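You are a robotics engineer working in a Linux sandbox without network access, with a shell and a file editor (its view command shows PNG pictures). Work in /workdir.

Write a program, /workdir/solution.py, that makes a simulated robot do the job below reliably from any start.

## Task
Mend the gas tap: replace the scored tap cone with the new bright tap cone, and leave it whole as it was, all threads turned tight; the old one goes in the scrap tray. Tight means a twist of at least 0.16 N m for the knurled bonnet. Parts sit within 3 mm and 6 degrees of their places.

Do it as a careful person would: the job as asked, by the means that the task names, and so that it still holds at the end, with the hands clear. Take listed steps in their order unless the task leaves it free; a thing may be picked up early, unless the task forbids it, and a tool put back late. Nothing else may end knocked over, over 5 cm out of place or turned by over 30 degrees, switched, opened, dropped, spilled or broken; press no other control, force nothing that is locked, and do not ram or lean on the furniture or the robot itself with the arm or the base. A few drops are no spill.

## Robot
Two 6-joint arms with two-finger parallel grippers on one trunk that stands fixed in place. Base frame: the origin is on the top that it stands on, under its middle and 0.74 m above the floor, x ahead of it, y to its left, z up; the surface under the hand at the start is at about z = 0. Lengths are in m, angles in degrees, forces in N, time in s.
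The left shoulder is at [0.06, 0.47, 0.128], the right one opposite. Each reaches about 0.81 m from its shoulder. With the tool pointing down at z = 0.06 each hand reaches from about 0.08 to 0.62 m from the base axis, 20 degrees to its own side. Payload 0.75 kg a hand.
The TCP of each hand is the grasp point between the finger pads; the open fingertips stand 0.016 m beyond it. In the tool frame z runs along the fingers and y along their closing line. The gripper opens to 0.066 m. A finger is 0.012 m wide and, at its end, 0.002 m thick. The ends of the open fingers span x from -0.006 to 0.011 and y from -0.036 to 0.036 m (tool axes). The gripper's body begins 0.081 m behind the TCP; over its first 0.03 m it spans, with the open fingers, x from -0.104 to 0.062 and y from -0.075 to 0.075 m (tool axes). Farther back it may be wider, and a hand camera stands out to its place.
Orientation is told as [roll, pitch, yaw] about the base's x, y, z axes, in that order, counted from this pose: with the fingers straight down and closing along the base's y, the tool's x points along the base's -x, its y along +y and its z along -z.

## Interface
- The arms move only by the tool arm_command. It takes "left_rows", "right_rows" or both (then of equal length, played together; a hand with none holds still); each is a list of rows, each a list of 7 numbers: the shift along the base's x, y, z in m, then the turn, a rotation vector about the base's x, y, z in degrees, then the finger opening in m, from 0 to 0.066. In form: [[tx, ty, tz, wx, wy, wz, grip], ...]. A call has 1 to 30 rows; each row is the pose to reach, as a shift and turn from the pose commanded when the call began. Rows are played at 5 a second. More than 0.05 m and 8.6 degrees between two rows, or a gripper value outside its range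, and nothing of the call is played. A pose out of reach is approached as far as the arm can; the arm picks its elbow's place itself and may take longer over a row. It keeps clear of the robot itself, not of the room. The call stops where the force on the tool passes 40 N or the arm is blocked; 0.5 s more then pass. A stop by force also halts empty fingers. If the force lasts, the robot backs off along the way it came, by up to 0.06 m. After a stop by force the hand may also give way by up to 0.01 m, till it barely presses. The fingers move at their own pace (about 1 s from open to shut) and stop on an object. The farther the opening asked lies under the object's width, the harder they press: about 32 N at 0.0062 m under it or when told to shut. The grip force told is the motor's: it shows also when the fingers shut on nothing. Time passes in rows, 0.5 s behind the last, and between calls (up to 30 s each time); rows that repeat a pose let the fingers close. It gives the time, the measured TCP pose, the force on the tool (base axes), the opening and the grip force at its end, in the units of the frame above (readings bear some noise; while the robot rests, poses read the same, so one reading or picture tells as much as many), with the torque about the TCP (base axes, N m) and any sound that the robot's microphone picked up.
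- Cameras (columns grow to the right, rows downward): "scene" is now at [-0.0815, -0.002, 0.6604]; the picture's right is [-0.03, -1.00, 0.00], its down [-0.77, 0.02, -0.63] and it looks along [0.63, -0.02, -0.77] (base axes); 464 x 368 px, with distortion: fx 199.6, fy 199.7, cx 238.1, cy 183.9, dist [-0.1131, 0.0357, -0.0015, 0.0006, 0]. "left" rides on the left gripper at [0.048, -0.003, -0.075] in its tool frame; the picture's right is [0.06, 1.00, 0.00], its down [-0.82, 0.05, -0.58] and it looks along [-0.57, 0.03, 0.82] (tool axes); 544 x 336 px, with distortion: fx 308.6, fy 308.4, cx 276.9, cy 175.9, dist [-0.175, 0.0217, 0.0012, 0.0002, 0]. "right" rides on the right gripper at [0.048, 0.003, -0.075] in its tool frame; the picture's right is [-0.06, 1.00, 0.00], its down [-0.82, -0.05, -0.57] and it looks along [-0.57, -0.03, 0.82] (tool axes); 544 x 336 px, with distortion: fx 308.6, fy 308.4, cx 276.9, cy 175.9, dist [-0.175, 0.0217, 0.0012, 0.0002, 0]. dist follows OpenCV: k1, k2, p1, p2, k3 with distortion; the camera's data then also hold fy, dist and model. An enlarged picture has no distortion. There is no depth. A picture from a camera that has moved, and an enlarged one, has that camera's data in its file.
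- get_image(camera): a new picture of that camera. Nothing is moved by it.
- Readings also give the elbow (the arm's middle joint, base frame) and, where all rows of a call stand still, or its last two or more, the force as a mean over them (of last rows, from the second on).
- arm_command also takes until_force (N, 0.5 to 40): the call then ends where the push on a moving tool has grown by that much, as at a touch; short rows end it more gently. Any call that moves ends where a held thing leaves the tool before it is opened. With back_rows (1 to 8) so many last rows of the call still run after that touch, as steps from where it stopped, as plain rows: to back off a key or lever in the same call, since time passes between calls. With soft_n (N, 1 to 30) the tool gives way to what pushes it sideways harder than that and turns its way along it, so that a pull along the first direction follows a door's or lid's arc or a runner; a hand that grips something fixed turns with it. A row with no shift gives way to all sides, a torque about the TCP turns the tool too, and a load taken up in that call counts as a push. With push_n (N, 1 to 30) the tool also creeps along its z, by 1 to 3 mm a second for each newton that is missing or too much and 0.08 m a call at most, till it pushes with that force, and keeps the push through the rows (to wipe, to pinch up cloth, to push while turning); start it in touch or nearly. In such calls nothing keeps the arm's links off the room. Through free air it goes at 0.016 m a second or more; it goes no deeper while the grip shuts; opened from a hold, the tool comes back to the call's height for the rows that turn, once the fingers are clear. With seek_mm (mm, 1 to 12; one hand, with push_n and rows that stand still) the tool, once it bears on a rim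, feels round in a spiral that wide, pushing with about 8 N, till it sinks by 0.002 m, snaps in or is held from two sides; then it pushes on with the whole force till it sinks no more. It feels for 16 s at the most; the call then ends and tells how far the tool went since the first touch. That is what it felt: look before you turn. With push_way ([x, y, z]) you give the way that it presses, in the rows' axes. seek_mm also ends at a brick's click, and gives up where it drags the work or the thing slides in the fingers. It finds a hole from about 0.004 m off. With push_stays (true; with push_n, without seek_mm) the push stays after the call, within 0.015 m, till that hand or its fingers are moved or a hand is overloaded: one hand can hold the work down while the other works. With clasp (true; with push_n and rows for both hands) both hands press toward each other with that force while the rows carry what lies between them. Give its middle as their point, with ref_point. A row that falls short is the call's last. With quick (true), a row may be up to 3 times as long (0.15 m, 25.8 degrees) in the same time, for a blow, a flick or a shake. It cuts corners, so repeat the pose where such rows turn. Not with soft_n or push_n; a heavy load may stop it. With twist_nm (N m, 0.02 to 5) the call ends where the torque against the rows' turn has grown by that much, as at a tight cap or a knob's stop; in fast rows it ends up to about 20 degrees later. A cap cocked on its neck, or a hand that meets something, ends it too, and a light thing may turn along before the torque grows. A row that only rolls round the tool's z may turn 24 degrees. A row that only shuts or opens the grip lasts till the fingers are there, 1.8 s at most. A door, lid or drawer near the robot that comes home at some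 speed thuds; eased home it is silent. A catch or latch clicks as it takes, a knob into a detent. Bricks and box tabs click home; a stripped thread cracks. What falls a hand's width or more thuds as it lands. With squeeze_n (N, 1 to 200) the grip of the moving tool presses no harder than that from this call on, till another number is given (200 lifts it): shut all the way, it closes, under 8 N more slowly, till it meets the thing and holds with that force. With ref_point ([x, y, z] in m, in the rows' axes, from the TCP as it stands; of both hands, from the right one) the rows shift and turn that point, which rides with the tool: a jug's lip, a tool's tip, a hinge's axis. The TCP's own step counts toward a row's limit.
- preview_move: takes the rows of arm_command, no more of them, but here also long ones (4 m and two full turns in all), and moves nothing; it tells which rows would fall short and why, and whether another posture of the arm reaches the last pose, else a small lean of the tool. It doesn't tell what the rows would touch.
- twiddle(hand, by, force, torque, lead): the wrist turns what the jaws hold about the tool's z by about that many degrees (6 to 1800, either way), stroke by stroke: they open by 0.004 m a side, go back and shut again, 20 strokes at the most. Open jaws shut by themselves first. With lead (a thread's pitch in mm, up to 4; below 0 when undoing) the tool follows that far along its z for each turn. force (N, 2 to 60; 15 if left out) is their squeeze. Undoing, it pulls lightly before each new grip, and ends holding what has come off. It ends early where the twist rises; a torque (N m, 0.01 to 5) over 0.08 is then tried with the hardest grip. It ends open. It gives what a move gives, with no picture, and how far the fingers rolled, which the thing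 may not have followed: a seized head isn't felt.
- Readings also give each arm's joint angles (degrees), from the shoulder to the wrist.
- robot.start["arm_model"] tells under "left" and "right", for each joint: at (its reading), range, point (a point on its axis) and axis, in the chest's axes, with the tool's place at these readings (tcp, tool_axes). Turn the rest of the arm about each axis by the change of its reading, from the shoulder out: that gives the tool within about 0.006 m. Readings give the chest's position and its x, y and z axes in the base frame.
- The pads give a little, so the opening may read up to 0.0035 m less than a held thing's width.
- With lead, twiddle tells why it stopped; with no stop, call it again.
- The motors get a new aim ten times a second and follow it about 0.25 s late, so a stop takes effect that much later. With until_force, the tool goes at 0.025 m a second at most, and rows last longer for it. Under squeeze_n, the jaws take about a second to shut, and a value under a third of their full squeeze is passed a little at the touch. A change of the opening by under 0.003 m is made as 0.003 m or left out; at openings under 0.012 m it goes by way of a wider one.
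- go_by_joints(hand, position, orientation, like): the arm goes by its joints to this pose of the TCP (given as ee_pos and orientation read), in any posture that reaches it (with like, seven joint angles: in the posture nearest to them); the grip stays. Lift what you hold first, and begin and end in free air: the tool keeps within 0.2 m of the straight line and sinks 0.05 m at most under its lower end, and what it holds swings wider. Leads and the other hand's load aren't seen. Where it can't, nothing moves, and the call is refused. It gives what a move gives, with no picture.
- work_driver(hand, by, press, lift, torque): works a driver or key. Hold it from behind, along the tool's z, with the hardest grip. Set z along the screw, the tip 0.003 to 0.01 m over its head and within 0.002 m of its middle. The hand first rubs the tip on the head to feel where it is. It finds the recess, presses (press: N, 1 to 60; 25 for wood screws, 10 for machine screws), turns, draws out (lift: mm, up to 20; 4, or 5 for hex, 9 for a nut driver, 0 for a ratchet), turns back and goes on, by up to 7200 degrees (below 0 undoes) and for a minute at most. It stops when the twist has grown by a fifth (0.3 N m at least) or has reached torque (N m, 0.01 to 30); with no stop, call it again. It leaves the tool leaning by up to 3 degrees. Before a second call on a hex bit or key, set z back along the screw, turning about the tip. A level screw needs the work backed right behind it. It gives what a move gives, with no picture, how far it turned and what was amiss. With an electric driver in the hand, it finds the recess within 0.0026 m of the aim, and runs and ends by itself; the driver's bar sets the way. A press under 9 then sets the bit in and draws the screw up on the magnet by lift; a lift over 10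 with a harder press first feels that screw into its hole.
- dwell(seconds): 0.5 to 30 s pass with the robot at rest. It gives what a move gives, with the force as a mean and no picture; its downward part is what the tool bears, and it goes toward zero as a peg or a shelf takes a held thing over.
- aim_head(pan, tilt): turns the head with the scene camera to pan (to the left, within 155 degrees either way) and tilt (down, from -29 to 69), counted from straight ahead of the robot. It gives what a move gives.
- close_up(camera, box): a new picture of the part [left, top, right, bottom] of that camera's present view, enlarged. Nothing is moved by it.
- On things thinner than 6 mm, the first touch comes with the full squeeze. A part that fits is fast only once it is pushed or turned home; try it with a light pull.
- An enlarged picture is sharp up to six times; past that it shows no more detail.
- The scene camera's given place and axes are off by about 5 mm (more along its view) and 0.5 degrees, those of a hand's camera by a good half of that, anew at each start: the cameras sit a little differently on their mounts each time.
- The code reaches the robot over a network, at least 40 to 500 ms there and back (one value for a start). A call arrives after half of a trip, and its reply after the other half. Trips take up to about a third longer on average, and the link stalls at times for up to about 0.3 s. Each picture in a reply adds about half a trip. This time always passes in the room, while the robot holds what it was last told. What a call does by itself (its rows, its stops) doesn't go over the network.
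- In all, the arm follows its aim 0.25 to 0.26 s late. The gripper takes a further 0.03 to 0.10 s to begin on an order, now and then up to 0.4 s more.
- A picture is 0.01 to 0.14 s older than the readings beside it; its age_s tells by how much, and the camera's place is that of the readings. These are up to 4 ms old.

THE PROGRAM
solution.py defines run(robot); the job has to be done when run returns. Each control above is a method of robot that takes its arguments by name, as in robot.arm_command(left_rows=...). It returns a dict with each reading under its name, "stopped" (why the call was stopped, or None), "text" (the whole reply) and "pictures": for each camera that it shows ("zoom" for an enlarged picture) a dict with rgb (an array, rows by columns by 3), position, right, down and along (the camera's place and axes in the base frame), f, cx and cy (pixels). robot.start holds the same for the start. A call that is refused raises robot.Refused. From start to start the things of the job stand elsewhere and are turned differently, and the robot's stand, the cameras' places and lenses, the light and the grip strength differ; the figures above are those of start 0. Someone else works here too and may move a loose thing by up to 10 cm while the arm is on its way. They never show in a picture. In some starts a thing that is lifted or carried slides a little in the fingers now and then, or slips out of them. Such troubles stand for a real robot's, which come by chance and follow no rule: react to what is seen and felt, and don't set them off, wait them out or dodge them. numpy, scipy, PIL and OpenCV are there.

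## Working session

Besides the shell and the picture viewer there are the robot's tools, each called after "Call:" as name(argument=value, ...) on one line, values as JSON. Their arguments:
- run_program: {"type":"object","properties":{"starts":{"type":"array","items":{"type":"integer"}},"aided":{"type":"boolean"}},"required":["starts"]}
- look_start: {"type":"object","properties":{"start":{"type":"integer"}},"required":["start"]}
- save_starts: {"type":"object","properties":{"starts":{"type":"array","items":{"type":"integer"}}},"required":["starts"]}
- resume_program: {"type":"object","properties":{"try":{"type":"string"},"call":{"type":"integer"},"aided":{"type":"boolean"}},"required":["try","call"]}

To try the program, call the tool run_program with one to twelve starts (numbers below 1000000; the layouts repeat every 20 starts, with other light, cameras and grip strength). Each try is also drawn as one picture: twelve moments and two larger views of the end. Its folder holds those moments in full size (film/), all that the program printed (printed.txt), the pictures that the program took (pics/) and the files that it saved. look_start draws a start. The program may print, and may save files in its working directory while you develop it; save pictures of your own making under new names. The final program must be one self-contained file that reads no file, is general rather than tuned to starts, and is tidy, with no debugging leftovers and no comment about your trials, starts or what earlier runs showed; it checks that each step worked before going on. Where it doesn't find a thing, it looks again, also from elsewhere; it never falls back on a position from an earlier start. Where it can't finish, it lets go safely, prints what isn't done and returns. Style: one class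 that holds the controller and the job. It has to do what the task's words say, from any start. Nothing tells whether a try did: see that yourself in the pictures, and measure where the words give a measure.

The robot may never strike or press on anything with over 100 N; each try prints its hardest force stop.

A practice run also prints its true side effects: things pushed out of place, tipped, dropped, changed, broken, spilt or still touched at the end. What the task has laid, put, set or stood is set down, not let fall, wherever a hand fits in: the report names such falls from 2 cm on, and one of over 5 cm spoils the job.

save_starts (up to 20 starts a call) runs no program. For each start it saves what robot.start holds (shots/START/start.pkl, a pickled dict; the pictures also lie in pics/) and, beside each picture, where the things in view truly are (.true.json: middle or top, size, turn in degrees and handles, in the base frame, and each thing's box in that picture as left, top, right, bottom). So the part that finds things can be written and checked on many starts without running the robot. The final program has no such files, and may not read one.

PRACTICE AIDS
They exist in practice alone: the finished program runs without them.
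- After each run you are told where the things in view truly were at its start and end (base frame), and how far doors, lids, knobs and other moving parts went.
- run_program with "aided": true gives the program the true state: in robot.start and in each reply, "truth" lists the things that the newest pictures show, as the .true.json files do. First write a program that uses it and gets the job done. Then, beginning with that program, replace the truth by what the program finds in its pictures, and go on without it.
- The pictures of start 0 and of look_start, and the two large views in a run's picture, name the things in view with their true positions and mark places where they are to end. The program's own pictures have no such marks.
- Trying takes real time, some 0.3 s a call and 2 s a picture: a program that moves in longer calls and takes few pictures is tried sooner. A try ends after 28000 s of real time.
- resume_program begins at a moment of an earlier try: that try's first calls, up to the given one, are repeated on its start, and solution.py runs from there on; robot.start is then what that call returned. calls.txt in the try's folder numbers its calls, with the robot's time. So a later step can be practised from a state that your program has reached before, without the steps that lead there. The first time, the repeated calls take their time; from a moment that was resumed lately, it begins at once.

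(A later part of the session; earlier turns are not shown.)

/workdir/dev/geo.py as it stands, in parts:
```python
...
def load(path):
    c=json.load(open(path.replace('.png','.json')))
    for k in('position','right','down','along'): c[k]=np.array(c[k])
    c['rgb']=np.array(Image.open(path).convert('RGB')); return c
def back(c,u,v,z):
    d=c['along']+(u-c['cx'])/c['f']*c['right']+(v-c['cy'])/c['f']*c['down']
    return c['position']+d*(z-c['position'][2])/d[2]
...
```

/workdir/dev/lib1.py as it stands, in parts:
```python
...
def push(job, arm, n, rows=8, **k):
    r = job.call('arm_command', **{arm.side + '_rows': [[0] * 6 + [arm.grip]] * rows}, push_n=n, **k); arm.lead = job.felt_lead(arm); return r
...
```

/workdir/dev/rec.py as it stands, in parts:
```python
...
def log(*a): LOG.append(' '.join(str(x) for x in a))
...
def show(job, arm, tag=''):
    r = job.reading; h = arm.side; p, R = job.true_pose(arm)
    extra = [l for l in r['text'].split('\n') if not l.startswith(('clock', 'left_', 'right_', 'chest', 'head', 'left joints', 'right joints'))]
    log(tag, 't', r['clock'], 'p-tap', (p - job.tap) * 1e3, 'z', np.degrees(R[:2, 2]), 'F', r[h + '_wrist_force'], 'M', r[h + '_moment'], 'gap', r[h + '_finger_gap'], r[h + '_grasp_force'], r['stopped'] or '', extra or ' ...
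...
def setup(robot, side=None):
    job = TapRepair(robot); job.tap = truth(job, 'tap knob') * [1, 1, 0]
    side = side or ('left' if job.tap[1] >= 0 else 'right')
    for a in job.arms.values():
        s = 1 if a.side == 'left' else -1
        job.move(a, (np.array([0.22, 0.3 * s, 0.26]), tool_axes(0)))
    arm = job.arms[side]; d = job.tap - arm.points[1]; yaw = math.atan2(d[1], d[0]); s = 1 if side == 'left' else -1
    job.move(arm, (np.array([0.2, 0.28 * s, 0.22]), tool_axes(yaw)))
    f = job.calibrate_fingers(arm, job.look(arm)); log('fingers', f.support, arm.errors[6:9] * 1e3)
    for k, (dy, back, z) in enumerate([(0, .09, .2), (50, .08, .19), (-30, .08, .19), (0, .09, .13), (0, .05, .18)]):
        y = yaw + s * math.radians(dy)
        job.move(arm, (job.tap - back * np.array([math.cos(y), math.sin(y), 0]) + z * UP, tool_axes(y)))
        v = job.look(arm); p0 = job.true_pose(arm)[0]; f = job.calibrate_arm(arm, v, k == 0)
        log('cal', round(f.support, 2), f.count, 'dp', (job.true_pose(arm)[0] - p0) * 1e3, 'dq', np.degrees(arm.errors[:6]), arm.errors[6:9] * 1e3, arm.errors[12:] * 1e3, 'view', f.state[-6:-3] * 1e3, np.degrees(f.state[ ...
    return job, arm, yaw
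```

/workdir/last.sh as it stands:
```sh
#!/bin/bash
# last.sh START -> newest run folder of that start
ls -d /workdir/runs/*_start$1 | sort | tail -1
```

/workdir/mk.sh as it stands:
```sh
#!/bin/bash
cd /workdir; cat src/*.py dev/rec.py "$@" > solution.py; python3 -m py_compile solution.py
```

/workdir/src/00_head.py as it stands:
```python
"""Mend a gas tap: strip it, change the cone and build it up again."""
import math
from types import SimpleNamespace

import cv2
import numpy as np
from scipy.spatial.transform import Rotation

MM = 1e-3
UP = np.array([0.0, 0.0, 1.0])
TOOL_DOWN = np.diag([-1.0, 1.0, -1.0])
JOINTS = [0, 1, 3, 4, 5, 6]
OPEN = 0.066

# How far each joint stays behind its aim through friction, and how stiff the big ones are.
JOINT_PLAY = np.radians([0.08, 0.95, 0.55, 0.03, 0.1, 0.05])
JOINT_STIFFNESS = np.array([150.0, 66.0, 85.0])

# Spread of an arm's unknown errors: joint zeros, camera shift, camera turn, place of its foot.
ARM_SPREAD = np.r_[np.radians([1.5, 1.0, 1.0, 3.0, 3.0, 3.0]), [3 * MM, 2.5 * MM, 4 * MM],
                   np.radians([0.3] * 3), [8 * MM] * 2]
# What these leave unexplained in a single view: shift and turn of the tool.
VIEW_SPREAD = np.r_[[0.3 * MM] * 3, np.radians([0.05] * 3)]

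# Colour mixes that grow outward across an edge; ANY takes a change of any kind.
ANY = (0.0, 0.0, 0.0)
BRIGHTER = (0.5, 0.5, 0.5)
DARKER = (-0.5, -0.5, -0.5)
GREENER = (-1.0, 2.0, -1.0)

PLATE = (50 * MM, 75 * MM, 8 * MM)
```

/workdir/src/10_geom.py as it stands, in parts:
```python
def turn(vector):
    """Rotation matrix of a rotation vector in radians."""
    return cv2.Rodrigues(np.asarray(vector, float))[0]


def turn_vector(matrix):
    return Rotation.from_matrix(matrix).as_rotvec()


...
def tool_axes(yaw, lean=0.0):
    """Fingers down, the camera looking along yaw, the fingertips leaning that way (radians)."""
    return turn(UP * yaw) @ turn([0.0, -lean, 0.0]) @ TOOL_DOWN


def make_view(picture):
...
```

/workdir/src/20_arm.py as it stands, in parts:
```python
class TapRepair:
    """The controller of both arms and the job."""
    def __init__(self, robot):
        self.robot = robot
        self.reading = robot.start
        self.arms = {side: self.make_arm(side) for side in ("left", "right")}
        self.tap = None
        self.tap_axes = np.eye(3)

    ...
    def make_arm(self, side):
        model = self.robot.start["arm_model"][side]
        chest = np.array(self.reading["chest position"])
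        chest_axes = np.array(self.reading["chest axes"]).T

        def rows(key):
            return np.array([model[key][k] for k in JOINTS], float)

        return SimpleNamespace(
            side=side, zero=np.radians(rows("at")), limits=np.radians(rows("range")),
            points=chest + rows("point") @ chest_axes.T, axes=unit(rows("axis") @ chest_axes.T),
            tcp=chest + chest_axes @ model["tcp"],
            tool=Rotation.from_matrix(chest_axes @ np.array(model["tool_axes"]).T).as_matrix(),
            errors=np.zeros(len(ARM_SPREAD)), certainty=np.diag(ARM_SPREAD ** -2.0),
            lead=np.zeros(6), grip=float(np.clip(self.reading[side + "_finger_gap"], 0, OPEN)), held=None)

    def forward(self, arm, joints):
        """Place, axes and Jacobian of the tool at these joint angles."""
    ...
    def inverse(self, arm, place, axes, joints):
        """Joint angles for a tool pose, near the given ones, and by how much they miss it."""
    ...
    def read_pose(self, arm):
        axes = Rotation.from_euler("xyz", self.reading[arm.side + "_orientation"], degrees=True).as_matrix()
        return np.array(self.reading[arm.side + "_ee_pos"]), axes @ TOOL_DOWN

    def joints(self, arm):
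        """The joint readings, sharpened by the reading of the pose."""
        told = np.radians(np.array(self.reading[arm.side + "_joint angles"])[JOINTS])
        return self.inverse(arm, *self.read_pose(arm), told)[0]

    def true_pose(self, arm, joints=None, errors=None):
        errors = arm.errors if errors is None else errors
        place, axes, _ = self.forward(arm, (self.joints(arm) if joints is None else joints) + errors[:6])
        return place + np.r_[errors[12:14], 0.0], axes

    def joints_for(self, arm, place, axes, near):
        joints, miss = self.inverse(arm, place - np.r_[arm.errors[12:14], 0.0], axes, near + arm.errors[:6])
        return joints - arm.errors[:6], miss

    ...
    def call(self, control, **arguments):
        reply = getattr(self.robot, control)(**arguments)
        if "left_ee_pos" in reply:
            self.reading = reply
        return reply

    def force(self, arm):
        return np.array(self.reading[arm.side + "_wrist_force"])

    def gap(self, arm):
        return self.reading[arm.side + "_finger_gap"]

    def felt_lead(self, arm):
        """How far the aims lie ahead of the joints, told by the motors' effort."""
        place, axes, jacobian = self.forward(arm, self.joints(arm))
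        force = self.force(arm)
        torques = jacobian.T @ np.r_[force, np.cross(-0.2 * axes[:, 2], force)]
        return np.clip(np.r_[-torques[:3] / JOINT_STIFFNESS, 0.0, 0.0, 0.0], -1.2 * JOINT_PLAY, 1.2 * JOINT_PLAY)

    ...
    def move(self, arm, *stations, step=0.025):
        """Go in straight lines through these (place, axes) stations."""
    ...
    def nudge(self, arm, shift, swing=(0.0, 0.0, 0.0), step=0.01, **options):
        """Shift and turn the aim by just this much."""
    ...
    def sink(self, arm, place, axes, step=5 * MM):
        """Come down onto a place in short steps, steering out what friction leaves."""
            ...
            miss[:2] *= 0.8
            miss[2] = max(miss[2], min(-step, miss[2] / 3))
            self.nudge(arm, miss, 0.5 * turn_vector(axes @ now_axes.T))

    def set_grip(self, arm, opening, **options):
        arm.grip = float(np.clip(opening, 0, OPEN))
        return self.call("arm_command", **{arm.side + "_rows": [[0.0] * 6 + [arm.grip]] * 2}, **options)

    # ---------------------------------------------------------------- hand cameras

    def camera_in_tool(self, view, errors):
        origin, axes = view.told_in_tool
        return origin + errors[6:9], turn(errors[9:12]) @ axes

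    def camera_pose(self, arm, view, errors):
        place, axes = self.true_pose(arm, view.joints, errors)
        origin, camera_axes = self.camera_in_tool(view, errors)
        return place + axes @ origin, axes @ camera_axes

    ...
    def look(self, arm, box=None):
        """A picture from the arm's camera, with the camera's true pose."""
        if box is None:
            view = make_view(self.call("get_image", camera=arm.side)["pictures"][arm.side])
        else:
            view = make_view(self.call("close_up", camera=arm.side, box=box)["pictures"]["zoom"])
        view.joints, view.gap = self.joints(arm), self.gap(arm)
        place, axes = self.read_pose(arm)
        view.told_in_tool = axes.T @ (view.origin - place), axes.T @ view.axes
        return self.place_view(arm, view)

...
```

```bash
cd /workdir && cat > dev/aims.py <<'E'
import pickle,sys,numpy as np,math
from types import SimpleNamespace
G={}; exec(''.join(open(f'/workdir/src/{n}').read() for n in ('00_head.py','10_geom.py','20_arm.py')),G); globals().update(G)
np.set_printoptions(suppress=True,linewidth=200,precision=2,floatmode='fixed',sign=' ')
L=pickle.load(open(sys.argv[1]+'/calls.pkl','rb')); side=sys.argv[2]; lo,hi=int(sys.argv[3]),int(sys.argv[4])
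job=TapRepair(SimpleNamespace(start=L[0][2])); arm=job.arms[side]
q=job.joints(arm); p,R=job.read_pose(arm)
# initial aim: straight down, shoulder lead only
q0=q.copy(); best=None
for d in np.radians(np.arange(-2,2,0.01)):
    qq=q+np.r_[0,d,0,0,0,0]; a,A,_=job.forward(arm,qq); e=np.linalg.norm(A[:2,2])
    if best is None or e<best[0]: best=(e,a,d)
aim=best[1]; A=TOOL_DOWN.copy(); print('init lead',np.degrees(best[2]))
for i,(n,k,r) in enumerate(L[1:],1):
    if side+'_rows' in k:
        row=np.array(k[side+'_rows'][-1]); aim=aim+row[:3]; A=turn(np.radians(row[3:6]))@A
        job.reading=r; q=job.joints(arm); qa=job.inverse(arm,aim,A,q)[0]
        p,R,J=job.forward(arm,q); F=np.array(r[side+'_wrist_force']); M=np.array(r[side+'_moment']); tau=J.T@np.r_[F,M]
        if lo<=i<=hi: print(i,'q',np.degrees(q[:3]),'lead',np.degrees(qa-q),'tau',tau[[0,1,2,4]],'z %.1f'%(p[2]*1e3),(r['stopped'] or '')[:10],k.get('push_n',''))
E
python3 dev/aims.py runs/011_start8 left 8 68
```

```text
init lead -0.6399999999999988
9 q [ 48.80  22.38  68.06] lead [-0.22 -2.64  0.81 -0.19 -0.35 -0.26] tau [ 0.38 -1.06 -3.44 -2.39] z 180.6  
11 q [ 53.71  16.94  85.64] lead [ 0.25 -2.14  0.55 -0.36 -0.61  0.58] tau [ 0.24 -0.43 -2.69 -1.68] z 132.5  
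13 q [ 53.65  23.90  65.21] lead [ 0.15  0.25 -1.01 -0.08  0.28  0.44] tau [-0.10  1.06  2.90  1.90] z 183.1  
15 q [ 63.81  18.42  99.99] lead [ 0.34  0.37  0.03 -0.17 -0.38  0.33] tau [-0.19 -0.99 -0.99 -0.16] z 51.2  
16 q [  63.84   19.94  100.08] lead [ 0.27  0.22 -0.07 -0.22 -0.23  0.56] tau [ 0.36 -0.66 -0.51  0.03] z 39.8  
17 q [  63.84   20.63  100.28] lead [ 0.19  0.17  0.05 -0.20 -0.35  0.64] tau [-0.03 -1.29 -1.20 -0.16] z 33.8  
18 q [  63.79   21.06  100.48] lead [ 0.18  0.18  0.26 -0.39 -0.54  0.63] tau [ 0.05 -1.45 -1.46 -0.28] z 29.8  
19 q [  63.73   21.62  100.88] lead [ 0.18  0.01  0.35 -0.47 -0.50  0.58] tau [ 0.01 -1.58 -1.47 -0.25] z 23.9  
20 q [  63.71   21.62  101.64] lead [ 0.20  0.18 -0.12 -0.36  0.04  0.47] tau [-0.38 -1.24 -1.45 -0.35] z 20.6  
21 q [  63.73   21.68  101.71] lead [ 0.17  0.23 -0.12 -0.36 -0.00  0.45] tau [ 0.10 -1.13 -0.61  0.16] z 19.9  
22 q [  63.75   21.75  101.74] lead [ 0.16  0.25 -0.10 -0.37 -0.06  0.43] tau [ 0.05 -0.96 -1.05 -0.17] z 19.2  
23 q [  63.75   21.86  101.76] lead [ 0.15  0.24 -0.07 -0.35  0.02  0.42] tau [-0.50 -0.41 -0.34  0.08] z 18.3  
24 q [  63.75   21.98  101.85] lead [ 0.15  0.24 -0.10 -0.35  0.06  0.42] tau [ 0.17 -1.47 -1.36 -0.22] z 17.1  
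25 q [  63.75   22.13  101.83] lead [ 0.15  0.19 -0.02 -0.35  0.03  0.42] tau [ 0.06 -1.11 -0.94 -0.08] z 16.1  
26 q [  63.75   22.13  101.85] lead [ 0.15  0.30  0.00 -0.35 -0.11  0.43] tau [ 0.13 -5.39 -4.05 -0.44] z 16.0  
27 q [  63.75   22.13  101.85] lead [ 0.15  0.40  0.06 -0.35 -0.26  0.44] tau [ 0.55 -5.53 -3.12  0.25] z 16.0  
28 q [  63.75   22.14  101.86] lead [ 0.15  0.50  0.10 -0.36 -0.41  0.44] tau [-0.04 -7.13 -4.36  0.07] z 15.9  
29 q [  63.76   22.08  101.95] lead [ 0.15  0.66  0.07 -0.34 -0.43  0.42] tau [ 0.54 -7.05 -4.08  0.32] z 15.9  
30 q [  63.77   22.08  101.96] lead [ 0.13  0.77  0.11 -0.34 -0.58  0.42] tau [ 0.31 -7.41 -3.40  0.97] z 15.9  
31 q [  63.78   22.02  102.05] lead [ 0.13  0.93  0.07 -0.32 -0.61  0.40] tau [ 0.29 -7.81 -3.75  0.93] z 15.9  
32 q [  63.78   22.02  102.05] lead [ 0.13  1.04  0.12 -0.33 -0.76  0.41] tau [-0.11 -8.31 -3.71  1.19] z 15.9  
33 q [  63.78   21.96  102.14] lead [ 0.12  1.21  0.08 -0.31 -0.80  0.39] tau [ 0.03 -8.80 -3.87  1.31] z 16.0  
34 q [  63.78   21.95  102.16] lead [ 0.13  1.33  0.11 -0.31 -0.95  0.40] tau [ 0.29 -9.16 -3.87  1.44] z 16.0  
35 q [  63.78   21.89  102.25] lead [ 0.12  1.50  0.07 -0.30 -0.97  0.39] tau [ 0.49 -9.83 -3.63  1.86] z 16.0  
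37 q [  63.78   21.89  102.25] lead [ 0.12  1.33 -0.01 -0.29 -0.73  0.38] tau [-0.26 -8.97 -3.58  1.55] z 16.0  
38 q [  63.79   21.84  102.34] lead [ 0.11  1.22 -0.17 -0.27 -0.36  0.35] tau [-0.05 -7.42 -2.99  1.22] z 16.0  
39 q [  63.79   21.84  102.34] lead [ 0.11  1.06 -0.25 -0.26 -0.12  0.34] tau [ 0.22 -6.64 -2.32  1.28] z 16.0  
40 q [  63.79   21.84  102.34] lead [ 0.11  0.90 -0.32 -0.26  0.11  0.33] tau [-0.06 -5.12 -1.76  0.94] z 16.0  
41 q [  63.79   21.83  102.33] lead [ 0.11  0.75 -0.40 -0.25  0.33  0.33] tau [ 0.36 -4.19 -1.45  0.65] z 16.1  
42 q [  63.79   21.83  102.33] lead [ 0.11  0.59 -0.47 -0.25  0.57  0.32] tau [-0.11 -2.71 -0.23  0.82] z 16.1  
43 q [  63.78   21.88  102.24] lead [ 0.12  0.38 -0.47 -0.26  0.68  0.33] tau [ 0.03 -1.25  0.32  0.54] z 16.1  
44 q [  63.77   21.89  102.23] lead [ 0.13  0.22 -0.54 -0.28  0.81  0.35] tau [-0.20 -1.01 -0.01  0.23] z 16.1  
45 q [  63.75   21.90  102.20] lead [ 0.16  0.05 -0.59 -0.25  0.52  0.36] tau [-0.08  0.08  1.25  0.70] z 16.1  
46 q [  63.74   21.92  102.17] lead [ 0.16 -0.12 -0.64 -0.29  0.55  0.29] tau [-0.35  0.61  1.71  0.77] z 16.1  
47 q [  63.78   21.96  102.14] lead [ 0.12 -0.32 -0.70 -0.22  0.49  0.21] tau [ 0.08  0.61  1.66  0.75] z 15.9  
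48 q [  63.78   21.95  102.14] lead [ 0.13 -0.46 -0.79 -0.24  0.62  0.21] tau [ 0.18  0.22  1.49  0.80] z 16.0  
49 q [  63.77   21.96  102.04] lead [ 0.13 -0.62 -0.77 -0.29  0.47  0.36] tau [ 0.20  0.81  2.10  0.93] z 16.4  
50 q [  63.80   21.95  102.01] lead [ 0.10 -0.76 -0.83 -0.19  0.55  0.26] tau [-0.21  1.26  1.83  0.60] z 16.6  
51 q [  63.80   21.93  101.88] lead [ 0.11 -0.89 -0.80 -0.21  0.55  0.28] tau [-0.37  0.92  1.32  0.38] z 17.3  
52 q [  63.78   21.93  101.83] lead [ 0.13 -1.04 -0.84 -0.24  0.55  0.32] tau [-0.06  1.04  1.55  0.50] z 17.5  
53 q [  63.76   21.91  101.73] lead [ 0.14 -1.16 -0.84 -0.18  0.36  0.30] tau [ 0.26  1.72  1.95  0.51] z 18.1  
54 q [  63.75   21.87  101.67] lead [ 0.15 -1.28 -0.88 -0.20  0.41  0.32] tau [-0.06  1.31  1.50  0.34] z 18.6  
55 q [  63.72   21.88  101.60] lead [ 0.18 -1.43 -0.90 -0.21  0.49  0.35] tau [-0.35  1.43  0.95 -0.10] z 18.9  
56 q [  63.71   21.86  101.51] lead [ 0.20 -1.56 -0.91 -0.25  0.43  0.39] tau [ 0.17  1.81  1.44  0.10] z 19.4  
57 q [  63.73   21.86  101.39] lead [ 0.17 -1.70 -0.89 -0.27  0.45  0.37] tau [ 0.12  1.56  1.28  0.10] z 20.0  
58 q [  63.75   21.84  101.17] lead [ 0.15 -1.82 -0.77 -0.15  0.44  0.29] tau [-0.05  1.59  1.14 -0.00] z 21.1  
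59 q [ 63.78  19.91  99.24] lead [ 0.18 -2.16 -0.60  0.01  0.08  0.05] tau [ 0.43  1.79  1.38  0.07] z 43.8  
60 q [ 63.73  19.92  99.14] lead [ 0.22 -1.83  0.29 -0.34 -0.65  0.32] tau [ 0.45  0.60 -0.36 -0.35] z 44.2  
61 q [ 63.73  19.92  99.97] lead [ 0.21 -1.62  0.50 -0.50 -0.53  0.26] tau [ 0.37 -0.18 -2.29 -1.36] z 40.5  
62 q [  63.73   19.87  100.88] lead [ 0.18 -1.26  0.17 -0.50 -0.16  0.43] tau [-0.34 -0.37 -2.43 -1.36] z 36.7  
63 q [  63.72   19.89  100.91] lead [ 0.18 -0.64  0.21 -0.17 -0.21  0.30] tau [-0.10 -0.42 -1.01 -0.45] z 36.5  
64 q [  63.72   19.85  101.20] lead [ 0.24  0.01  0.04 -0.24 -0.07  0.44] tau [-0.37 -1.50 -1.39 -0.26] z 35.5  
65 q [  63.74   20.32  101.23] lead [ 0.24  0.25 -0.04 -0.14  0.02  0.43] tau [-0.47 -1.02 -0.95 -0.11] z 31.9  
66 q [  63.75   20.97  101.40] lead [ 0.25  0.27 -0.18 -0.11  0.25  0.45] tau [ 0.08 -0.46 -0.09  0.14] z 26.4  
67 q [  63.78   21.15  101.44] lead [ 0.22  0.32 -0.39 -0.10  0.45  0.45] tau [ 0.07 -0.73 -0.14  0.13] z 24.9  
68 q [  63.87   21.53  101.51] lead [ 0.13  3.16  1.05 -0.24 -4.83  0.63] tau [ 0.27  0.79  2.14  0.99] z 21.8 stopped in 
```

```bash
cd /workdir && cat > dev/e10.py <<'E'
def sync(job, arm):
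    h = arm.side; r = job.reading
    try: job.call('go_by_joints', hand=h, position=r[h + '_ee_pos'], orientation=r[h + '_orientation'], like=r[h + '_joint angles'])
    except job.robot.Refused as e: log('refused', e)
    show(job, arm, 'sync'); log(job.reading['text'][:0]); arm.lead = np.zeros(6)
def experiment(robot):
    job, arm, yaw = setup(robot); R = tool_axes(yaw); T = job.tap
    P = np.array([0.25, 0.1, 0.03])
    arm.grip = 0.02
    job.move(arm, (P + 0.15 * UP, R)); show(job, arm, 'at'); sync(job, arm); job.nudge(arm, 0 * UP); show(job, arm, 'still')
    job.move(arm, (P + 0.02 * UP, R)); show(job, arm, 'at'); sync(job, arm); job.nudge(arm, 0 * UP); show(job, arm, 'still')
    job.move(arm, (P + 0.05 * UP, R)); show(job, arm, 'at'); sync(job, arm); job.nudge(arm, 0 * UP); show(job, arm, 'still')
    job.sink(arm, P + 0.02 * UP, R); show(job, arm, 'at')
    for i in range(6): push(job, arm, 2, 4); show(job, arm, 'push')
    push(job, arm, 2, 8); show(job, arm, 'push')
    sync(job, arm); job.nudge(arm, 0 * UP); show(job, arm, 'still')
    for i in range(6): push(job, arm, 2, 4, push_way=[0, 0, 1]); show(job, arm, 'pull')
    for i in range(6): push(job, arm, 2, 4); show(job, arm, 'push')
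    for i in range(2): push(job, arm, 2, 15, push_way=[0, 0, 1]); show(job, arm, 'pull')
    for i in range(2): push(job, arm, 2, 15); show(job, arm, 'push')
E
./mk.sh dev/lib1.py dev/e10.py
```

```text
(no output)
```

Call:
run_program(starts=[8], aided=true)

```text
start 8: the program ran to its end; ended at 75 s after 52 calls; force stops 0; side effects: none; picture: runs/015_start8/film.png
truly, at the start (base frame, m): bright tap cone middle [0.444, 0.187, 0.024], turned 90.0 degrees; knurled bonnet middle [0.38, 0.05, 0.079], turned -90.0 degrees; tap knob middle [0.38, 0.05, 0.127], turned -90.0 degrees; scrap tray top [0.246, -0.146, 0.006], turned -117.0 degrees; scrap tray middle [0.246, -0.146, 0.018], turned -117.0 degrees; leaflet middle [0.632, 0.149, 0.133], turned -90.0 degrees
truly, at the end (base frame, m): bright tap cone middle [0.444, 0.187, 0.024], turned 90.0 degrees; knurled bonnet middle [0.38, 0.05, 0.079], turned -90.0 degrees; tap knob middle [0.38, 0.05, 0.127], turned -90.0 degrees; scrap tray top [0.246, -0.146, 0.006], turned -117.0 degrees; scrap tray middle [0.246, -0.146, 0.018], turned -117.0 degrees; leaflet middle [0.632, 0.149, 0.133], turned -90.0 degrees
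```

```bash
cd /workdir && tail -n +7 $(./last.sh 8)/log.txt | cut -c1-250 | sed 's/gap 0.02[0-9]* [0-9.-]*//' | grep .
```

```text
at t 22.0 p-tap [-128.48   48.61  180.86] z [0.34 0.06] F [3.9, -8.2, 1.2] M [0.16, 0.07, -0.03]   
sync t 22.9 p-tap [-129.37   48.92  177.98] z [0.19 0.45] F [-2.8, 3.9, -1.6] M [-0.1, -0.08, -0.01]   
still t 23.6 p-tap [-129.27   48.92  177.68] z [0.19 0.45] F [-1.5, 4.0, -0.7] M [-0.06, -0.04, 0.01]   
at t 25.4 p-tap [-131.84   54.1    43.5 ] z [-0.31  1.04] F [0.7, -1.8, 2.7] M [0.09, 0.03, -0.03]   
sync t 26.1 p-tap [-132.13   54.41   42.2 ] z [-0.28  1.18] F [0.0, 0.4, 1.0] M [-0.14, -0.06, 0.01]   
still t 26.9 p-tap [-132.23   54.51   42.  ] z [-0.28  1.18] F [-0.7, 1.4, 1.8] M [-0.14, -0.03, -0.01]   
at t 27.9 p-tap [-130.85   51.92   70.64] z [-0.49  1.04] F [-0.9, -0.1, -4.9] M [-0.09, -0.1, -0.05]   
sync t 28.7 p-tap [-130.86   52.41   69.66] z [-0.6  1.2] F [0.0, 0.0, 2.7] M [0.02, -0.04, 0.04]   
still t 29.4 p-tap [-130.97   52.51   69.47] z [-0.66  1.28] F [0.5, 0.8, 1.4] M [-0.04, 0.04, -0.01]   
at t 32.7 p-tap [-129.9    49.19   50.15] z [-0.18  0.15] F [0.4, -1.0, 3.1] M [0.18, 0.04, 0.0]   
push t 34.0 p-tap [-129.67   49.72   45.04] z [0.03 0.05] F [1.2, -1.2, 3.1] M [0.11, 0.11, 0.01]   
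push t 35.4 p-tap [-130.24   49.44   41.65] z [ 0.1  -0.03] F [0.9, -0.3, 3.2] M [0.14, 0.1, 0.04]   
push t 36.8 p-tap [-130.32   49.65   36.96] z [ 0.1  -0.02] F [1.6, -1.0, 2.7] M [0.12, 0.1, -0.01]   
push t 38.1 p-tap [-130.29   49.16   33.06] z [ 0.17 -0.1 ] F [1.5, -1.5, 2.8] M [0.1, 0.1, 0.02]   
push t 39.5 p-tap [-130.37   49.17   28.69] z [ 0.12 -0.02] F [0.0, -0.8, 3.5] M [0.14, 0.07, -0.01]   
push t 40.8 p-tap [-130.24   49.19   24.29] z [ 0.18 -0.09] F [0.7, -1.2, 3.4] M [0.14, 0.06, 0.03]   
push t 43.0 p-tap [-130.09   49.21   16.22] z [ 0.2  -0.09] F [0.3, -1.4, 9.4] M [0.1, 0.17, 0.0]   
sync t 43.8 p-tap [-130.09   49.21   16.22] z [ 0.2  -0.09] F [-1.1, 1.3, 8.6] M [-0.13, 0.01, -0.01]   
still t 44.5 p-tap [-130.09   49.21   16.22] z [ 0.2  -0.09] F [0.2, 0.4, 6.8] M [-0.07, 0.06, -0.04]   
pull t 45.9 p-tap [-131.77   52.37   16.68] z [-0.29  0.92] F [-1.1, 3.3, -1.5] M [-0.16, -0.07, -0.04]   
pull t 47.2 p-tap [-132.7    54.05   16.72] z [-0.56  1.47] F [-1.1, 2.4, -1.8] M [-0.14, -0.07, -0.03]   
pull t 48.6 p-tap [-133.14   55.43   17.45] z [-0.77  1.93] F [-1.2, 1.7, -2.1] M [-0.18, -0.05, -0.02]   
pull t 50.0 p-tap [-133.67   56.01   19.27] z [-1.01  2.25] F [0.4, 1.5, -4.5] M [-0.14, -0.09, 0.04]   
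pull t 51.3 p-tap [-133.71   56.3    22.58] z [-1.11  2.55] F [-0.7, 0.7, -4.8] M [-0.12, -0.05, -0.03]   
pull t 52.7 p-tap [-133.42   55.99   27.06] z [-1.06  2.46] F [0.2, -0.2, -4.4] M [-0.17, -0.07, 0.05]   
push t 54.0 p-tap [-132.5    54.3    27.44] z [-0.91  2.08] F [0.7, -1.9, -1.1] M [0.14, 0.03, 0.0]   
push t 55.4 p-tap [-131.76   52.42   27.6 ] z [-0.64  1.54] F [1.4, -3.0, -0.3] M [0.18, 0.05, -0.02]   
push t 56.8 p-tap [-130.72   50.74   27.46] z [-0.37  0.99] F [0.8, -3.5, 1.4] M [0.18, 0.05, 0.02]   
push t 58.1 p-tap [-130.08   49.76   25.84] z [-0.15  0.53] F [1.5, -3.3, 1.1] M [0.16, 0.09, 0.01]   
push t 59.5 p-tap [-130.06   49.58   24.12] z [0.03 0.29] F [1.0, -1.9, 3.2] M [0.14, 0.1, 0.01]   
push t 60.8 p-tap [-129.82   48.88   19.83] z [0.01 0.15] F [0.6, -1.9, 2.7] M [0.12, 0.07, 0.02]   
pull t 64.4 p-tap [-132.77   55.21   21.35] z [-0.9   2.08] F [-1.0, 1.2, -3.8] M [-0.17, -0.09, -0.01]   
pull t 68.0 p-tap [-132.87   55.37   35.73] z [-1.07  2.46] F [0.4, 1.0, -5.5] M [-0.11, -0.09, -0.03]   
push t 71.5 p-tap [-129.64   49.63   34.32] z [-0.23  0.6 ] F [1.4, -4.2, 2.3] M [0.15, 0.09, 0.02]   
push t 75.1 p-tap [-129.13   48.58   20.83] z [0.01 0.15] F [0.8, -1.4, 3.1] M [0.14, 0.06, 0.03]   
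```

```bash
cd /workdir && python3 - <<'E'
s=open('src/20_arm.py').read()
a=s.index('    def felt_lead'); b=s.index('    # ---------------------------------------------------------------- hand cameras')
new='''    def take_aim(self, arm):
        """Command the pose that is read, so that the commanded pose is known."""
        arm.aim = self.joints(arm)
        self.call("go_by_joints", hand=arm.side, position=self.reading[arm.side + "_ee_pos"],
                  orientation=self.reading[arm.side + "_orientation"], like=self.reading[arm.side + "_joint angles"])

    def play_aims(self, arm, aims, **options):
        """Play these joint aims as rows."""
        place, axes, _ = self.forward(arm, arm.aim)
        rows = []
        for aim in aims:
            row, row_axes, _ = self.forward(arm, aim)
            rows.append(np.r_[row - place, np.degrees(turn_vector(row_axes @ axes.T)), arm.grip].tolist())
        stopped = self.call("arm_command", **{arm.side + "_rows": rows}, **options)["stopped"]
        arm.aim = aims[-1]
        if stopped or "push_n" in options:
            self.take_aim(arm)
        return stopped

    def follow(self, arm, poses, learn=True):
        """Go through true tool poses, aiming ahead of each joint by what friction holds it back."""
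        joints, aim, way, aims = self.joints(arm), arm.aim, np.zeros(6), []
        for place, axes in poses:
            goal, miss = self.joints_for(arm, place, axes, joints)
            if miss > 5 * MM:
                raise RuntimeError(f"a place is out of the {arm.side} arm's reach")
            moves = np.abs(goal - joints) > JOINT_GRAIN
            way = np.where(moves, np.sign(goal - joints), way)
            joints = np.where(moves, goal, joints)
            aim = np.where(moves, goal + np.where(way > 0, arm.lag[1], arm.lag[0]), aim)
            aims.append(aim)
        stopped = self.play_aims(arm, aims)
        if learn and not stopped:
            lag = arm.aim - self.joints(arm)
            arm.lag = np.where([way < 0, way > 0], arm.lag + 0.7 * (lag - arm.lag), arm.lag)
            arm.lag = np.clip(arm.lag, JOINT_LAG - JOINT_LAG_SPREAD, JOINT_LAG + JOINT_LAG_SPREAD)
        return stopped

    def relax(self, arm):
        """Aim into the middle of the friction's play, so that the tool stays where it is."""
        self.play_aims(arm, [self.joints(arm) + arm.lag.mean(0)])

    def move(self, arm, *stations, step=0.02):
        """Go in straight lines through these (place, axes) stations."""
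        place, axes = self.true_pose(arm)
        poses = []
        for goal, goal_axes in stations:
            shift, swing = goal - place, turn_vector(goal_axes @ axes.T)
            count = max(1, math.ceil(np.linalg.norm(shift) / step), math.ceil(np.linalg.norm(swing) / 0.09))
            poses += [(place + shift * k / count, turn(swing * k / count) @ axes) for k in range(1, count + 1)]
            place, axes = goal, goal_axes
        for first in range(0, len(poses), 28):
            stopped = self.follow(arm, poses[first:first + 28])
            if stopped:
                return stopped
        return None

    def set_grip(self, arm, opening, **options):
        arm.grip = float(np.clip(opening, 0, OPEN))
        return self.play_aims(arm, [arm.aim] * 2, **options)

'''
s=s[:a]+new+s[b:]
s=s.replace("lead=np.zeros(6), grip","aim=None, lag=JOINT_LAG.copy(), grip")
s=s.replace('''        view.joints, view.gap = self.joints(arm), self.gap(arm)
        place, axes = self.read_pose(arm)
        view.told_in_tool = axes.T @ (view.origin - place), axes.T @ view.axes
''','''        axes = view.axes @ arm.mount[1].T
        view.joints = self.inverse(arm, view.origin - axes @ arm.mount[0], axes, self.joints(arm))[0]
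        view.gap = self.gap(arm)
''')
s=s.replace('''    def camera_in_tool(self, view, errors):
        origin, axes = view.told_in_tool
''','''    def camera_in_tool(self, arm, errors):
        origin, axes = arm.mount
''').replace('camera_in_tool(view,','camera_in_tool(arm,')
s=s.replace('''        self.tap = None
''','''        for arm in self.arms.values():
            view, (place, axes) = make_view(robot.start["pictures"][arm.side]), self.read_pose(arm)
            arm.mount = axes.T @ (view.origin - place), axes.T @ view.axes
        self.tap = None
''')
open('src/20_arm.py','w').write(s)
s=open('src/00_head.py').read()
a=s.index('# How far each joint'); b=s.index('# Spread of an arm')
s=s[:a]+'''# How far the aim lies from a joint that moves down or up its scale, through friction and weight.
JOINT_LAG = np.radians([[-0.1, -2.0, -0.8, -0.1, -0.3, -0.1], [0.1, 0.2, 0.3, 0.1, 0.3, 0.1]])
JOINT_LAG_SPREAD = np.radians([0.3, 1.2, 0.8, 0.3, 0.5, 0.3])
JOINT_GRAIN = np.radians([0.03, 0.05, 0.05, 0.05, 0.06, 0.2])

'''+s[b:]
open('src/00_head.py','w').write(s)
s=open('dev/rec.py').read()
s=s.replace("        s = 1 if a.side == 'left' else -1\n","        s = 1 if a.side == 'left' else -1; job.take_aim(a)\n")
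open('dev/rec.py','w').write(s)
E
cat > dev/e11.py <<'E'
def st(job, arm, P, R, tag):
    p, A = job.true_pose(arm); u = -R[:, 0]; e = (p - P) * 1e3
    log(tag, 'z %.1f' % (p[2] * 1e3), 'err r %.1f l %.1f z %.1f' % (e @ u, e @ np.cross(UP, u), e[2]), 'tilt', np.degrees(A[:2, 2]).round(1), 'lead', np.degrees(arm.aim - job.joints(arm)), 'Fr %.0f Fz %.0f' % (job.force(arm) @ u, job.force(arm)[2]))
def experiment(robot):
    job, arm, yaw = setup(robot); R = tool_axes(yaw); T = job.tap
    for rep in range(2):
        job.move(arm, (T + [-0.1, 0.1, 0.22], R))
        P = T + 0.22 * UP
        job.move(arm, (P, R)); st(job, arm, P, R, 'over')
        for z in (210, 200, 194, 188, 184, 180, 177, 174, 172, 170, 168):
            P = T + z * MM * UP; job.follow(arm, [(P, R)]); st(job, arm, P, R, 'down')
        job.relax(arm); st(job, arm, P, R, 'relax')
        job.set_grip(arm, 0.06 - rep * 0.02); st(job, arm, P, R, 'grip')
        for z in (170, 173, 176, 180, 185, 190, 200, 210):
            P = T + z * MM * UP; job.follow(arm, [(P, R)]); st(job, arm, P, R, 'up')
        log(np.degrees(arm.lag))
E
./mk.sh dev/e11.py
```

```text
(no output)
```

Call:
run_program(starts=[8,2], aided=true)

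```text
start 8: the program ran to its end; ended at 65 s after 62 calls; force stops 0; side effects: none; picture: runs/016_start8/film.png
truly, at the start (base frame, m): bright tap cone middle [0.444, 0.187, 0.024], turned 90.0 degrees; knurled bonnet middle [0.38, 0.05, 0.079], turned -90.0 degrees; tap knob middle [0.38, 0.05, 0.127], turned -90.0 degrees; scrap tray top [0.246, -0.146, 0.006], turned -117.0 degrees; scrap tray middle [0.246, -0.146, 0.018], turned -117.0 degrees; leaflet middle [0.632, 0.149, 0.133], turned -90.0 degrees
truly, at the end (base frame, m): bright tap cone middle [0.444, 0.187, 0.024], turned 90.0 degrees; knurled bonnet middle [0.38, 0.05, 0.079], turned -90.0 degrees; tap knob middle [0.38, 0.05, 0.127], turned -90.0 degrees; scrap tray top [0.246, -0.146, 0.006], turned -117.0 degrees; leaflet middle [0.632, 0.149, 0.133], turned -90.0 degrees; scrap tray middle [0.246, -0.146, 0.018], turned -117.0 degrees

start 2: the program ran to its end; ended at 23 s after 16 calls; force stops 0; side effects: none; picture: runs/016_start2/film.png
truly, at the start (base frame, m): bright tap cone middle [0.312, 0.092, 0.024], turned 94.0 degrees; knurled bonnet middle [0.28, -0.05, 0.079], turned -90.0 degrees; tap knob middle [0.28, -0.05, 0.127], turned -90.0 degrees; scrap tray top [0.317, -0.316, 0.006], turned -85.0 degrees; scrap tray middle [0.317, -0.316, 0.018], turned -85.0 degrees; leaflet middle [0.536, -0.022, 0.133], turned -82.0 degrees
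truly, at the end (base frame, m): bright tap cone middle [0.312, 0.092, 0.024], turned 94.0 degrees; knurled bonnet middle [0.28, -0.05, 0.079], turned -90.0 degrees; tap knob middle [0.28, -0.05, 0.127], turned -90.0 degrees; scrap tray top [0.317, -0.316, 0.006], turned -85.0 degrees; scrap tray middle [0.317, -0.316, 0.018], turned -85.0 degrees; leaflet middle [0.536, -0.022, 0.133], turned -82.0 degrees
Traceback (most recent call last):
  File "solution.py", line 517, in run
    try: experiment(rec)
         ~~~~~~~~~~^^^^^
  File "solution.py", line 543, in experiment
    job.move(arm, (T + [-0.1, 0.1, 0.22], R))
    ~~~~~~~~^^^^^^^^^^^^^^^^^^^^^^^^^^^^^^^^^
  File "solution.py", line 365, in move
    stopped = self.follow(arm, poses[first:first + 28])
  File "solution.py", line 338, in follow
    raise RuntimeError(f"a place is out of the {arm.side} arm's reach")
RuntimeError: a place is out of the right arm's reach
```

```bash
cd /workdir && for s in 8 2; do tail -n +6 $(./last.sh $s)/log.txt | cut -c1-250; done
```

```text
cal 1.0 96 dp [-0.09 -0.09 -0.08] dq [-0.69 -0.34  0.42  1.16  0.88  1.37] [-1.74 -0.24 -0.99] [1.13 0.56] view [-0.06 -0.11 -0.04] [-0.01  0.   -0.01]
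over z 217.1 err r -3.6 l 0.4 z -2.9 tilt [-0.1  0.2] lead [-0.06  2.63 -6.65  0.07  3.21 -0.12] Fr -13 Fz -6
down z 189.8 err r 2.5 l -1.2 z -20.2 tilt [-1.   1.4] lead [ 0.07  0.19 -1.78  0.07  0.92  0.15] Fr 5 Fz 4
down z 196.5 err r 0.3 l -1.1 z -3.5 tilt [-0.4  0.4] lead [-0.18 -2.63 -0.15  0.04 -0.13 -0.08] Fr 17 Fz 5
down z 193.1 err r 0.1 l -0.8 z -0.9 tilt [-0.2  0.3] lead [-0.26 -2.93  0.44  0.14 -0.6  -0.18] Fr 18 Fz 6
down z 187.0 err r -0.3 l 0.2 z -1.0 tilt [-0.   0.2] lead [-0.23 -2.8   0.03  0.13 -0.38 -0.42] Fr 18 Fz 4
down z 184.3 err r 0.9 l 0.5 z 0.3 tilt [ 0.2 -0.2] lead [-0.19 -2.83  0.22  0.15 -0.22 -0.06] Fr 17 Fz 4
down z 180.0 err r 0.1 l -0.5 z 0.0 tilt [ 0.1 -0.1] lead [ 0.05 -2.64 -0.14  0.14  0.03  0.39] Fr 17 Fz 4
down z 177.4 err r -0.4 l 0.4 z 0.4 tilt [0.  0.1] lead [-0.2  -2.56 -0.09  0.15 -0.13  0.36] Fr 15 Fz 5
down z 175.7 err r 0.1 l 0.1 z 1.7 tilt [ 0.1 -0. ] lead [-0.23 -2.76  0.39  0.15 -0.45  0.12] Fr 15 Fz 5
down z 170.9 err r -0.3 l 0.6 z -1.1 tilt [-0.1  0.2] lead [-0.18 -2.9   0.32  0.15 -0.51  0.16] Fr 18 Fz 3
down z 169.9 err r 0.6 l 0.2 z -0.1 tilt [ 0.1 -0. ] lead [ 0.08 -2.98  0.52  0.15 -0.5   0.01] Fr 17 Fz 5
down z 168.1 err r -0.0 l -1.1 z 0.1 tilt [-0.1 -0.1] lead [ 0.01 -2.87  0.35 -0.06 -0.41 -0.05] Fr 11 Fz 2
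relax z 165.6 err r 0.1 l -0.4 z -2.4 tilt [-0.1 -0.1] lead [ 0.01 -1.12 -1.17  0.03  0.7   0.2 ] Fr 6 Fz 3
grip z 165.6 err r 0.1 l -0.3 z -2.4 tilt [-0.1 -0.1] lead [ 0.02 -1.1  -1.22  0.03  0.72  0.21] Fr 1 Fz -1
up z 165.7 err r 0.2 l 0.4 z -4.3 tilt [-0.3  0.6] lead [ 0.06 -0.08 -1.32  0.08  0.51  0.13] Fr -15 Fz -5
up z 176.5 err r -0.5 l 0.4 z 3.5 tilt [ 0.2 -0. ] lead [ 0.07 -2.71 -1.06  0.27  0.22  0.15] Fr -1 Fz -4
up z 174.7 err r 0.6 l -0.1 z -1.3 tilt [-0.2  0.2] lead [ 0.08 -0.32 -0.66  0.17  0.02  0.25] Fr -14 Fz -6
up z 183.7 err r 0.6 l -1.0 z 3.7 tilt [ 0.3 -0.5] lead [-0.01 -2.52 -0.52 -0.02  0.13 -0.12] Fr 6 Fz -1
up z 182.2 err r -0.7 l 1.7 z -2.8 tilt [-0.2  0. ] lead [ 0.04  0.1  -1.68 -0.16  0.76 -0.22] Fr -12 Fz -4
up z 189.2 err r -0.2 l 1.6 z -0.8 tilt [-0.3  0.2] lead [ 0.29 -0.33 -0.89 -0.26  0.1   0.  ] Fr -14 Fz -4
up z 198.1 err r -0.0 l -0.2 z -1.9 tilt [-0.1  0. ] lead [ 0.22 -0.04 -1.75 -0.26  0.73  0.13] Fr -14 Fz -5
up z 210.6 err r -0.3 l -0.8 z 0.6 tilt [ 0.  -0.1] lead [ 0.14  0.05 -1.68 -0.24  0.64  0.23] Fr -14 Fz -6
[[-0.04 -2.6  -1.6  -0.25 -0.43 -0.18]
 [ 0.22  0.01  0.38  0.19  0.62  0.16]]
over z 219.7 err r -1.8 l -1.5 z -0.3 tilt [-0.2  0.4] lead [-0.21  0.33 -2.27  0.18  0.53  0.04] Fr -11 Fz -5
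down z 203.8 err r 0.4 l 0.4 z -6.2 tilt [-0.5  0.7] lead [-0.12 -2.97  0.36  0.15 -0.46  0.21] Fr 17 Fz 5
down z 198.5 err r 1.1 l -0.1 z -1.5 tilt [-0.3  0.1] lead [ 0.22 -3.5   1.41  0.02 -0.98  0.11] Fr 17 Fz 6
down z 192.7 err r -0.0 l -0.5 z -1.3 tilt [-0.  -0.1] lead [ 0.18 -2.98  0.42 -0.3  -0.31  0.01] Fr 17 Fz 4
down z 187.4 err r 0.3 l -0.1 z -0.6 tilt [0.  0.2] lead [-0.2  -3.29  0.94 -0.09 -0.67  0.  ] Fr 18 Fz 4
down z 183.1 err r 0.3 l -0.2 z -0.9 tilt [-0.2  0.2] lead [-0.18 -3.56  1.32  0.13 -0.96  0.  ] Fr 18 Fz 5
down z 178.0 err r -0.7 l 0.8 z -2.0 tilt [-0.  -0.1] lead [-0.06 -2.75 -0.08 -0.35 -0.01  0.08] Fr 14 Fz 3
down z 174.7 err r 3.6 l 0.4 z -2.3 tilt [ 0.4 -0.1] lead [ 0.14 -0.47 -0.79 -0.09  0.18  0.06] Fr -14 Fz -5
down z 171.6 err r 1.1 l 1.1 z -2.4 tilt [-0.3  0.2] lead [-0.04 -3.57  1.03  0.08 -0.66  0.1 ] Fr 17 Fz 3
down z 171.2 err r 0.0 l 1.1 z -0.8 tilt [-0.  -0.1] lead [ 0.3  -3.1   0.48 -0.23 -0.26  0.09] Fr 17 Fz 4
down z 169.7 err r 0.1 l 0.4 z -0.3 tilt [-0.  -0.1] lead [ 0.33 -3.06  0.45 -0.28 -0.2   0.11] Fr 16 Fz 3
down z 166.8 err r -0.4 l -0.4 z -1.2 tilt [0.2 0.2] lead [ 0.19 -2.89  0.03 -0.03  0.05  0.13] Fr 17 Fz 4
relax z 167.9 err r -1.4 l -0.6 z -0.1 tilt [-0.   0.4] lead [ 0.04 -1.74 -0.13  0.01 -0.29  0.16] Fr -9 Fz -5
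grip z 168.4 err r -1.2 l -0.1 z 0.4 tilt [0.1 0.4] lead [ 0.06 -1.72 -0.08  0.11 -0.26  0.18] Fr -7 Fz -3
up z 170.6 err r -0.5 l -0.2 z 0.6 tilt [0.1 0.1] lead [-0.15 -0.19 -1.05  0.24  0.46  0.04] Fr -15 Fz -4
up z 173.2 err r -0.9 l 0.2 z 0.2 tilt [-0.4  0. ] lead [-0.01 -0.2  -1.03 -0.07  0.22  0.09] Fr -14 Fz -5
up z 175.8 err r 0.2 l -1.2 z -0.2 tilt [-0.   0.3] lead [ 0.04 -0.55 -0.44  0.05 -0.19 -0.04] Fr -14 Fz -5
up z 183.0 err r 0.3 l 0.1 z 3.0 tilt [ 0.  -0.2] lead [-0.01 -3.24  0.17 -0.05 -0.56  0.17] Fr 9 Fz 0
up z 183.4 err r -0.0 l 0.1 z -1.6 tilt [-0.  -0.1] lead [ 0.13 -0.25 -0.72 -0.06  0.31  0.17] Fr -15 Fz -5
up z 188.8 err r 0.1 l -0.2 z -1.2 tilt [-0.2  0.2] lead [ 0.12 -0.72 -0.03 -0.08 -0.27  0.18] Fr -15 Fz -6
up z 199.3 err r -0.3 l -0.2 z -0.7 tilt [-0.2  0.3] lead [ 0.11 -0.93  0.3  -0.07 -0.63  0.13] Fr -15 Fz -6
up z 211.3 err r -0.7 l -0.9 z 1.3 tilt [ 0.2 -0.1] lead [-0.01 -0.38 -0.58  0.04  0.08  0.1 ] Fr -15 Fz -7
[[-0.02 -3.2  -0.4  -0.07 -0.04 -0.03]
 [ 0.12 -0.51  0.17 -0.03 -0.    0.17]]
cal 1.0 82 dp [-0.07 -0.03 -0.22] dq [ 0.31 -0.11 -0.07 -0.84  0.06  0.72] [ 0.36 -0.39 -0.02] [-0.15 -0.32] view [-0.03  0.02 -0.12] [ 0.    0.   -0.01]
Traceback (most recent call last):
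  File "solution.py", line 517, in run
    try: experiment(rec)
         ~~~~~~~~~~^^^^^
  File "solution.py", line 543, in experiment
    job.move(arm, (T + [-0.1, 0.1, 0.22], R))
    ~~~~~~~~^^^^^^^^^^^^^^^^^^^^^^^^^^^^^^^^^
  File "solution.py", line 365, in move
    stopped = self.follow(arm, poses[first:first + 28])
  File "solution.py", line 338, in follow
    raise RuntimeError(f"a place is out of the {arm.side} arm's reach")
RuntimeError: a place is out of the right arm's reach
```

```bash
cd /workdir && python3 - <<'E'
s=open('src/20_arm.py').read()
a=s.index('    def follow'); b=s.index('    def move(')
new='''    def follow(self, arm, poses, learn=True):
        """Go through true tool poses, aiming ahead of each joint by what friction holds it back."""
        joints, aim, way, aims = self.joints(arm), arm.aim, np.zeros(6), []
        for place, axes in poses:
            goal, miss = self.joints_for(arm, place, axes, joints)
            if miss > 5 * MM:
                raise RuntimeError(f"a place is out of the {arm.side} arm's reach")
            moves = np.abs(goal - joints) > JOINT_GRAIN
            way = np.where(moves, np.sign(goal - joints), way)
            joints = np.where(moves, goal, joints)
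            aim = np.where(moves, goal + arm.lag[:, 0] + way * arm.lag[:, 1], aim)
            aims.append(aim)
        stopped = self.play_aims(arm, aims)
        if learn and not stopped:
            self.learn_lag(arm, way)
        return stopped

    def learn_lag(self, arm, way):
        """Filter each moved joint's sag and play from how far it stayed behind its aim."""
        lags = arm.aim - self.joints(arm)
        for joint in np.flatnonzero(way):
            slope = np.array([1.0, way[joint]])
            spread = arm.lag_spread[joint] + np.diag(np.radians([0.13, 0.01]) ** 2)
            gain = spread @ slope / (slope @ spread @ slope + np.radians(0.15) ** 2)
            arm.lag[joint] += gain * np.clip(lags[joint] - slope @ arm.lag[joint], -0.012, 0.012)
            arm.lag_spread[joint] = spread - np.outer(gain, slope @ spread)
        arm.lag = np.clip(arm.lag, JOINT_LAG - 3 * JOINT_LAG_SPREAD, JOINT_LAG + 3 * JOINT_LAG_SPREAD)

    def relax(self, arm):
        """Aim into the middle of the friction's play, so that the tool stays where it is."""
        self.play_aims(arm, [self.joints(arm) + arm.lag[:, 0]])

    def slide(self, arm, place, axes, step=5 * MM, watch=None):
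        """Go straight up or down to a place in short steps, steering out what friction leaves."""
        way = np.sign(place[2] - self.true_pose(arm)[0][2])
        for _ in range(60):
            height = self.true_pose(arm)[0][2]
            left = way * (place[2] - height)
            if left < 0.9 * MM:
                return None
            stride = min(step, max(left / 2, min(left, 2 * MM)))
            stopped = self.follow(arm, [(np.r_[place[:2], height + way * stride], axes)])
            if watch: watch()
            if stopped:
                return stopped

'''
s=s[:a]+new+s[b:]
s=s.replace("aim=None, lag=JOINT_LAG.copy(),","aim=None, lag=JOINT_LAG.copy(), lag_spread=JOINT_LAG_SPREAD[:, :, None] ** 2 * np.eye(2),\n            ")
open('src/20_arm.py','w').write(s)
s=open('src/00_head.py').read()
a=s.index('# How far the aim'); b=s.index('JOINT_GRAIN')
s=s[:a]+'''# How far each joint rests from its aim: its sag under weight, and its play through friction.
JOINT_LAG = np.radians([(0, 0.04), (-1.1, 1.1), (-0.25, 0.5), (0, 0), (0, 0.03), (0, 0)])
JOINT_LAG_SPREAD = np.radians([(0.15, 0.01), (0.5, 0.25), (0.4, 0.12), (0.15, 0), (0.3, 0), (0.15, 0)])
'''+s[b:]
open('src/00_head.py','w').write(s)
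E
cat > dev/e11.py <<'E'
def st(job, arm, P, R, tag):
    p, A = job.true_pose(arm); u = -R[:, 0]; e = (p - P) * 1e3
    return '%d:%.1f,%.1f' % (round(p[2] * 1e3), e @ u, e @ np.cross(UP, u))
def experiment(robot):
    job, arm, yaw = setup(robot); R = tool_axes(yaw); T = job.tap; u = -R[:, 0]
    log(np.degrees(arm.lag[:3]).ravel())
    for rep in range(4):
        Q = T if rep < 2 else T - 0.12 * u; z0 = 0.158 if rep < 2 else 0.03
        job.move(arm, (T - 0.1 * u + 0.19 * UP, R))
        P = Q + z0 * UP; out = []
        job.move(arm, (P + 0.02 * UP, R)); out.append(st(job, arm, P, R, 'over'))
        job.slide(arm, P, R, watch=lambda: out.append(st(job, arm, P, R, '')))
        job.relax(arm); out.append('R ' + st(job, arm, P, R, 'relax'))
        job.set_grip(arm, 0.06 - rep % 2 * 0.02); out.append('G ' + st(job, arm, P, R, 'grip'))
        job.slide(arm, P + 0.018 * UP, R, watch=lambda: out.append(st(job, arm, P, R, '')))
        log(' '.join(out)); log(np.degrees(arm.lag[:3]).ravel(), np.degrees(job.joints(arm)[2]))
E
./mk.sh dev/e11.py
```

```text
(no output)
```

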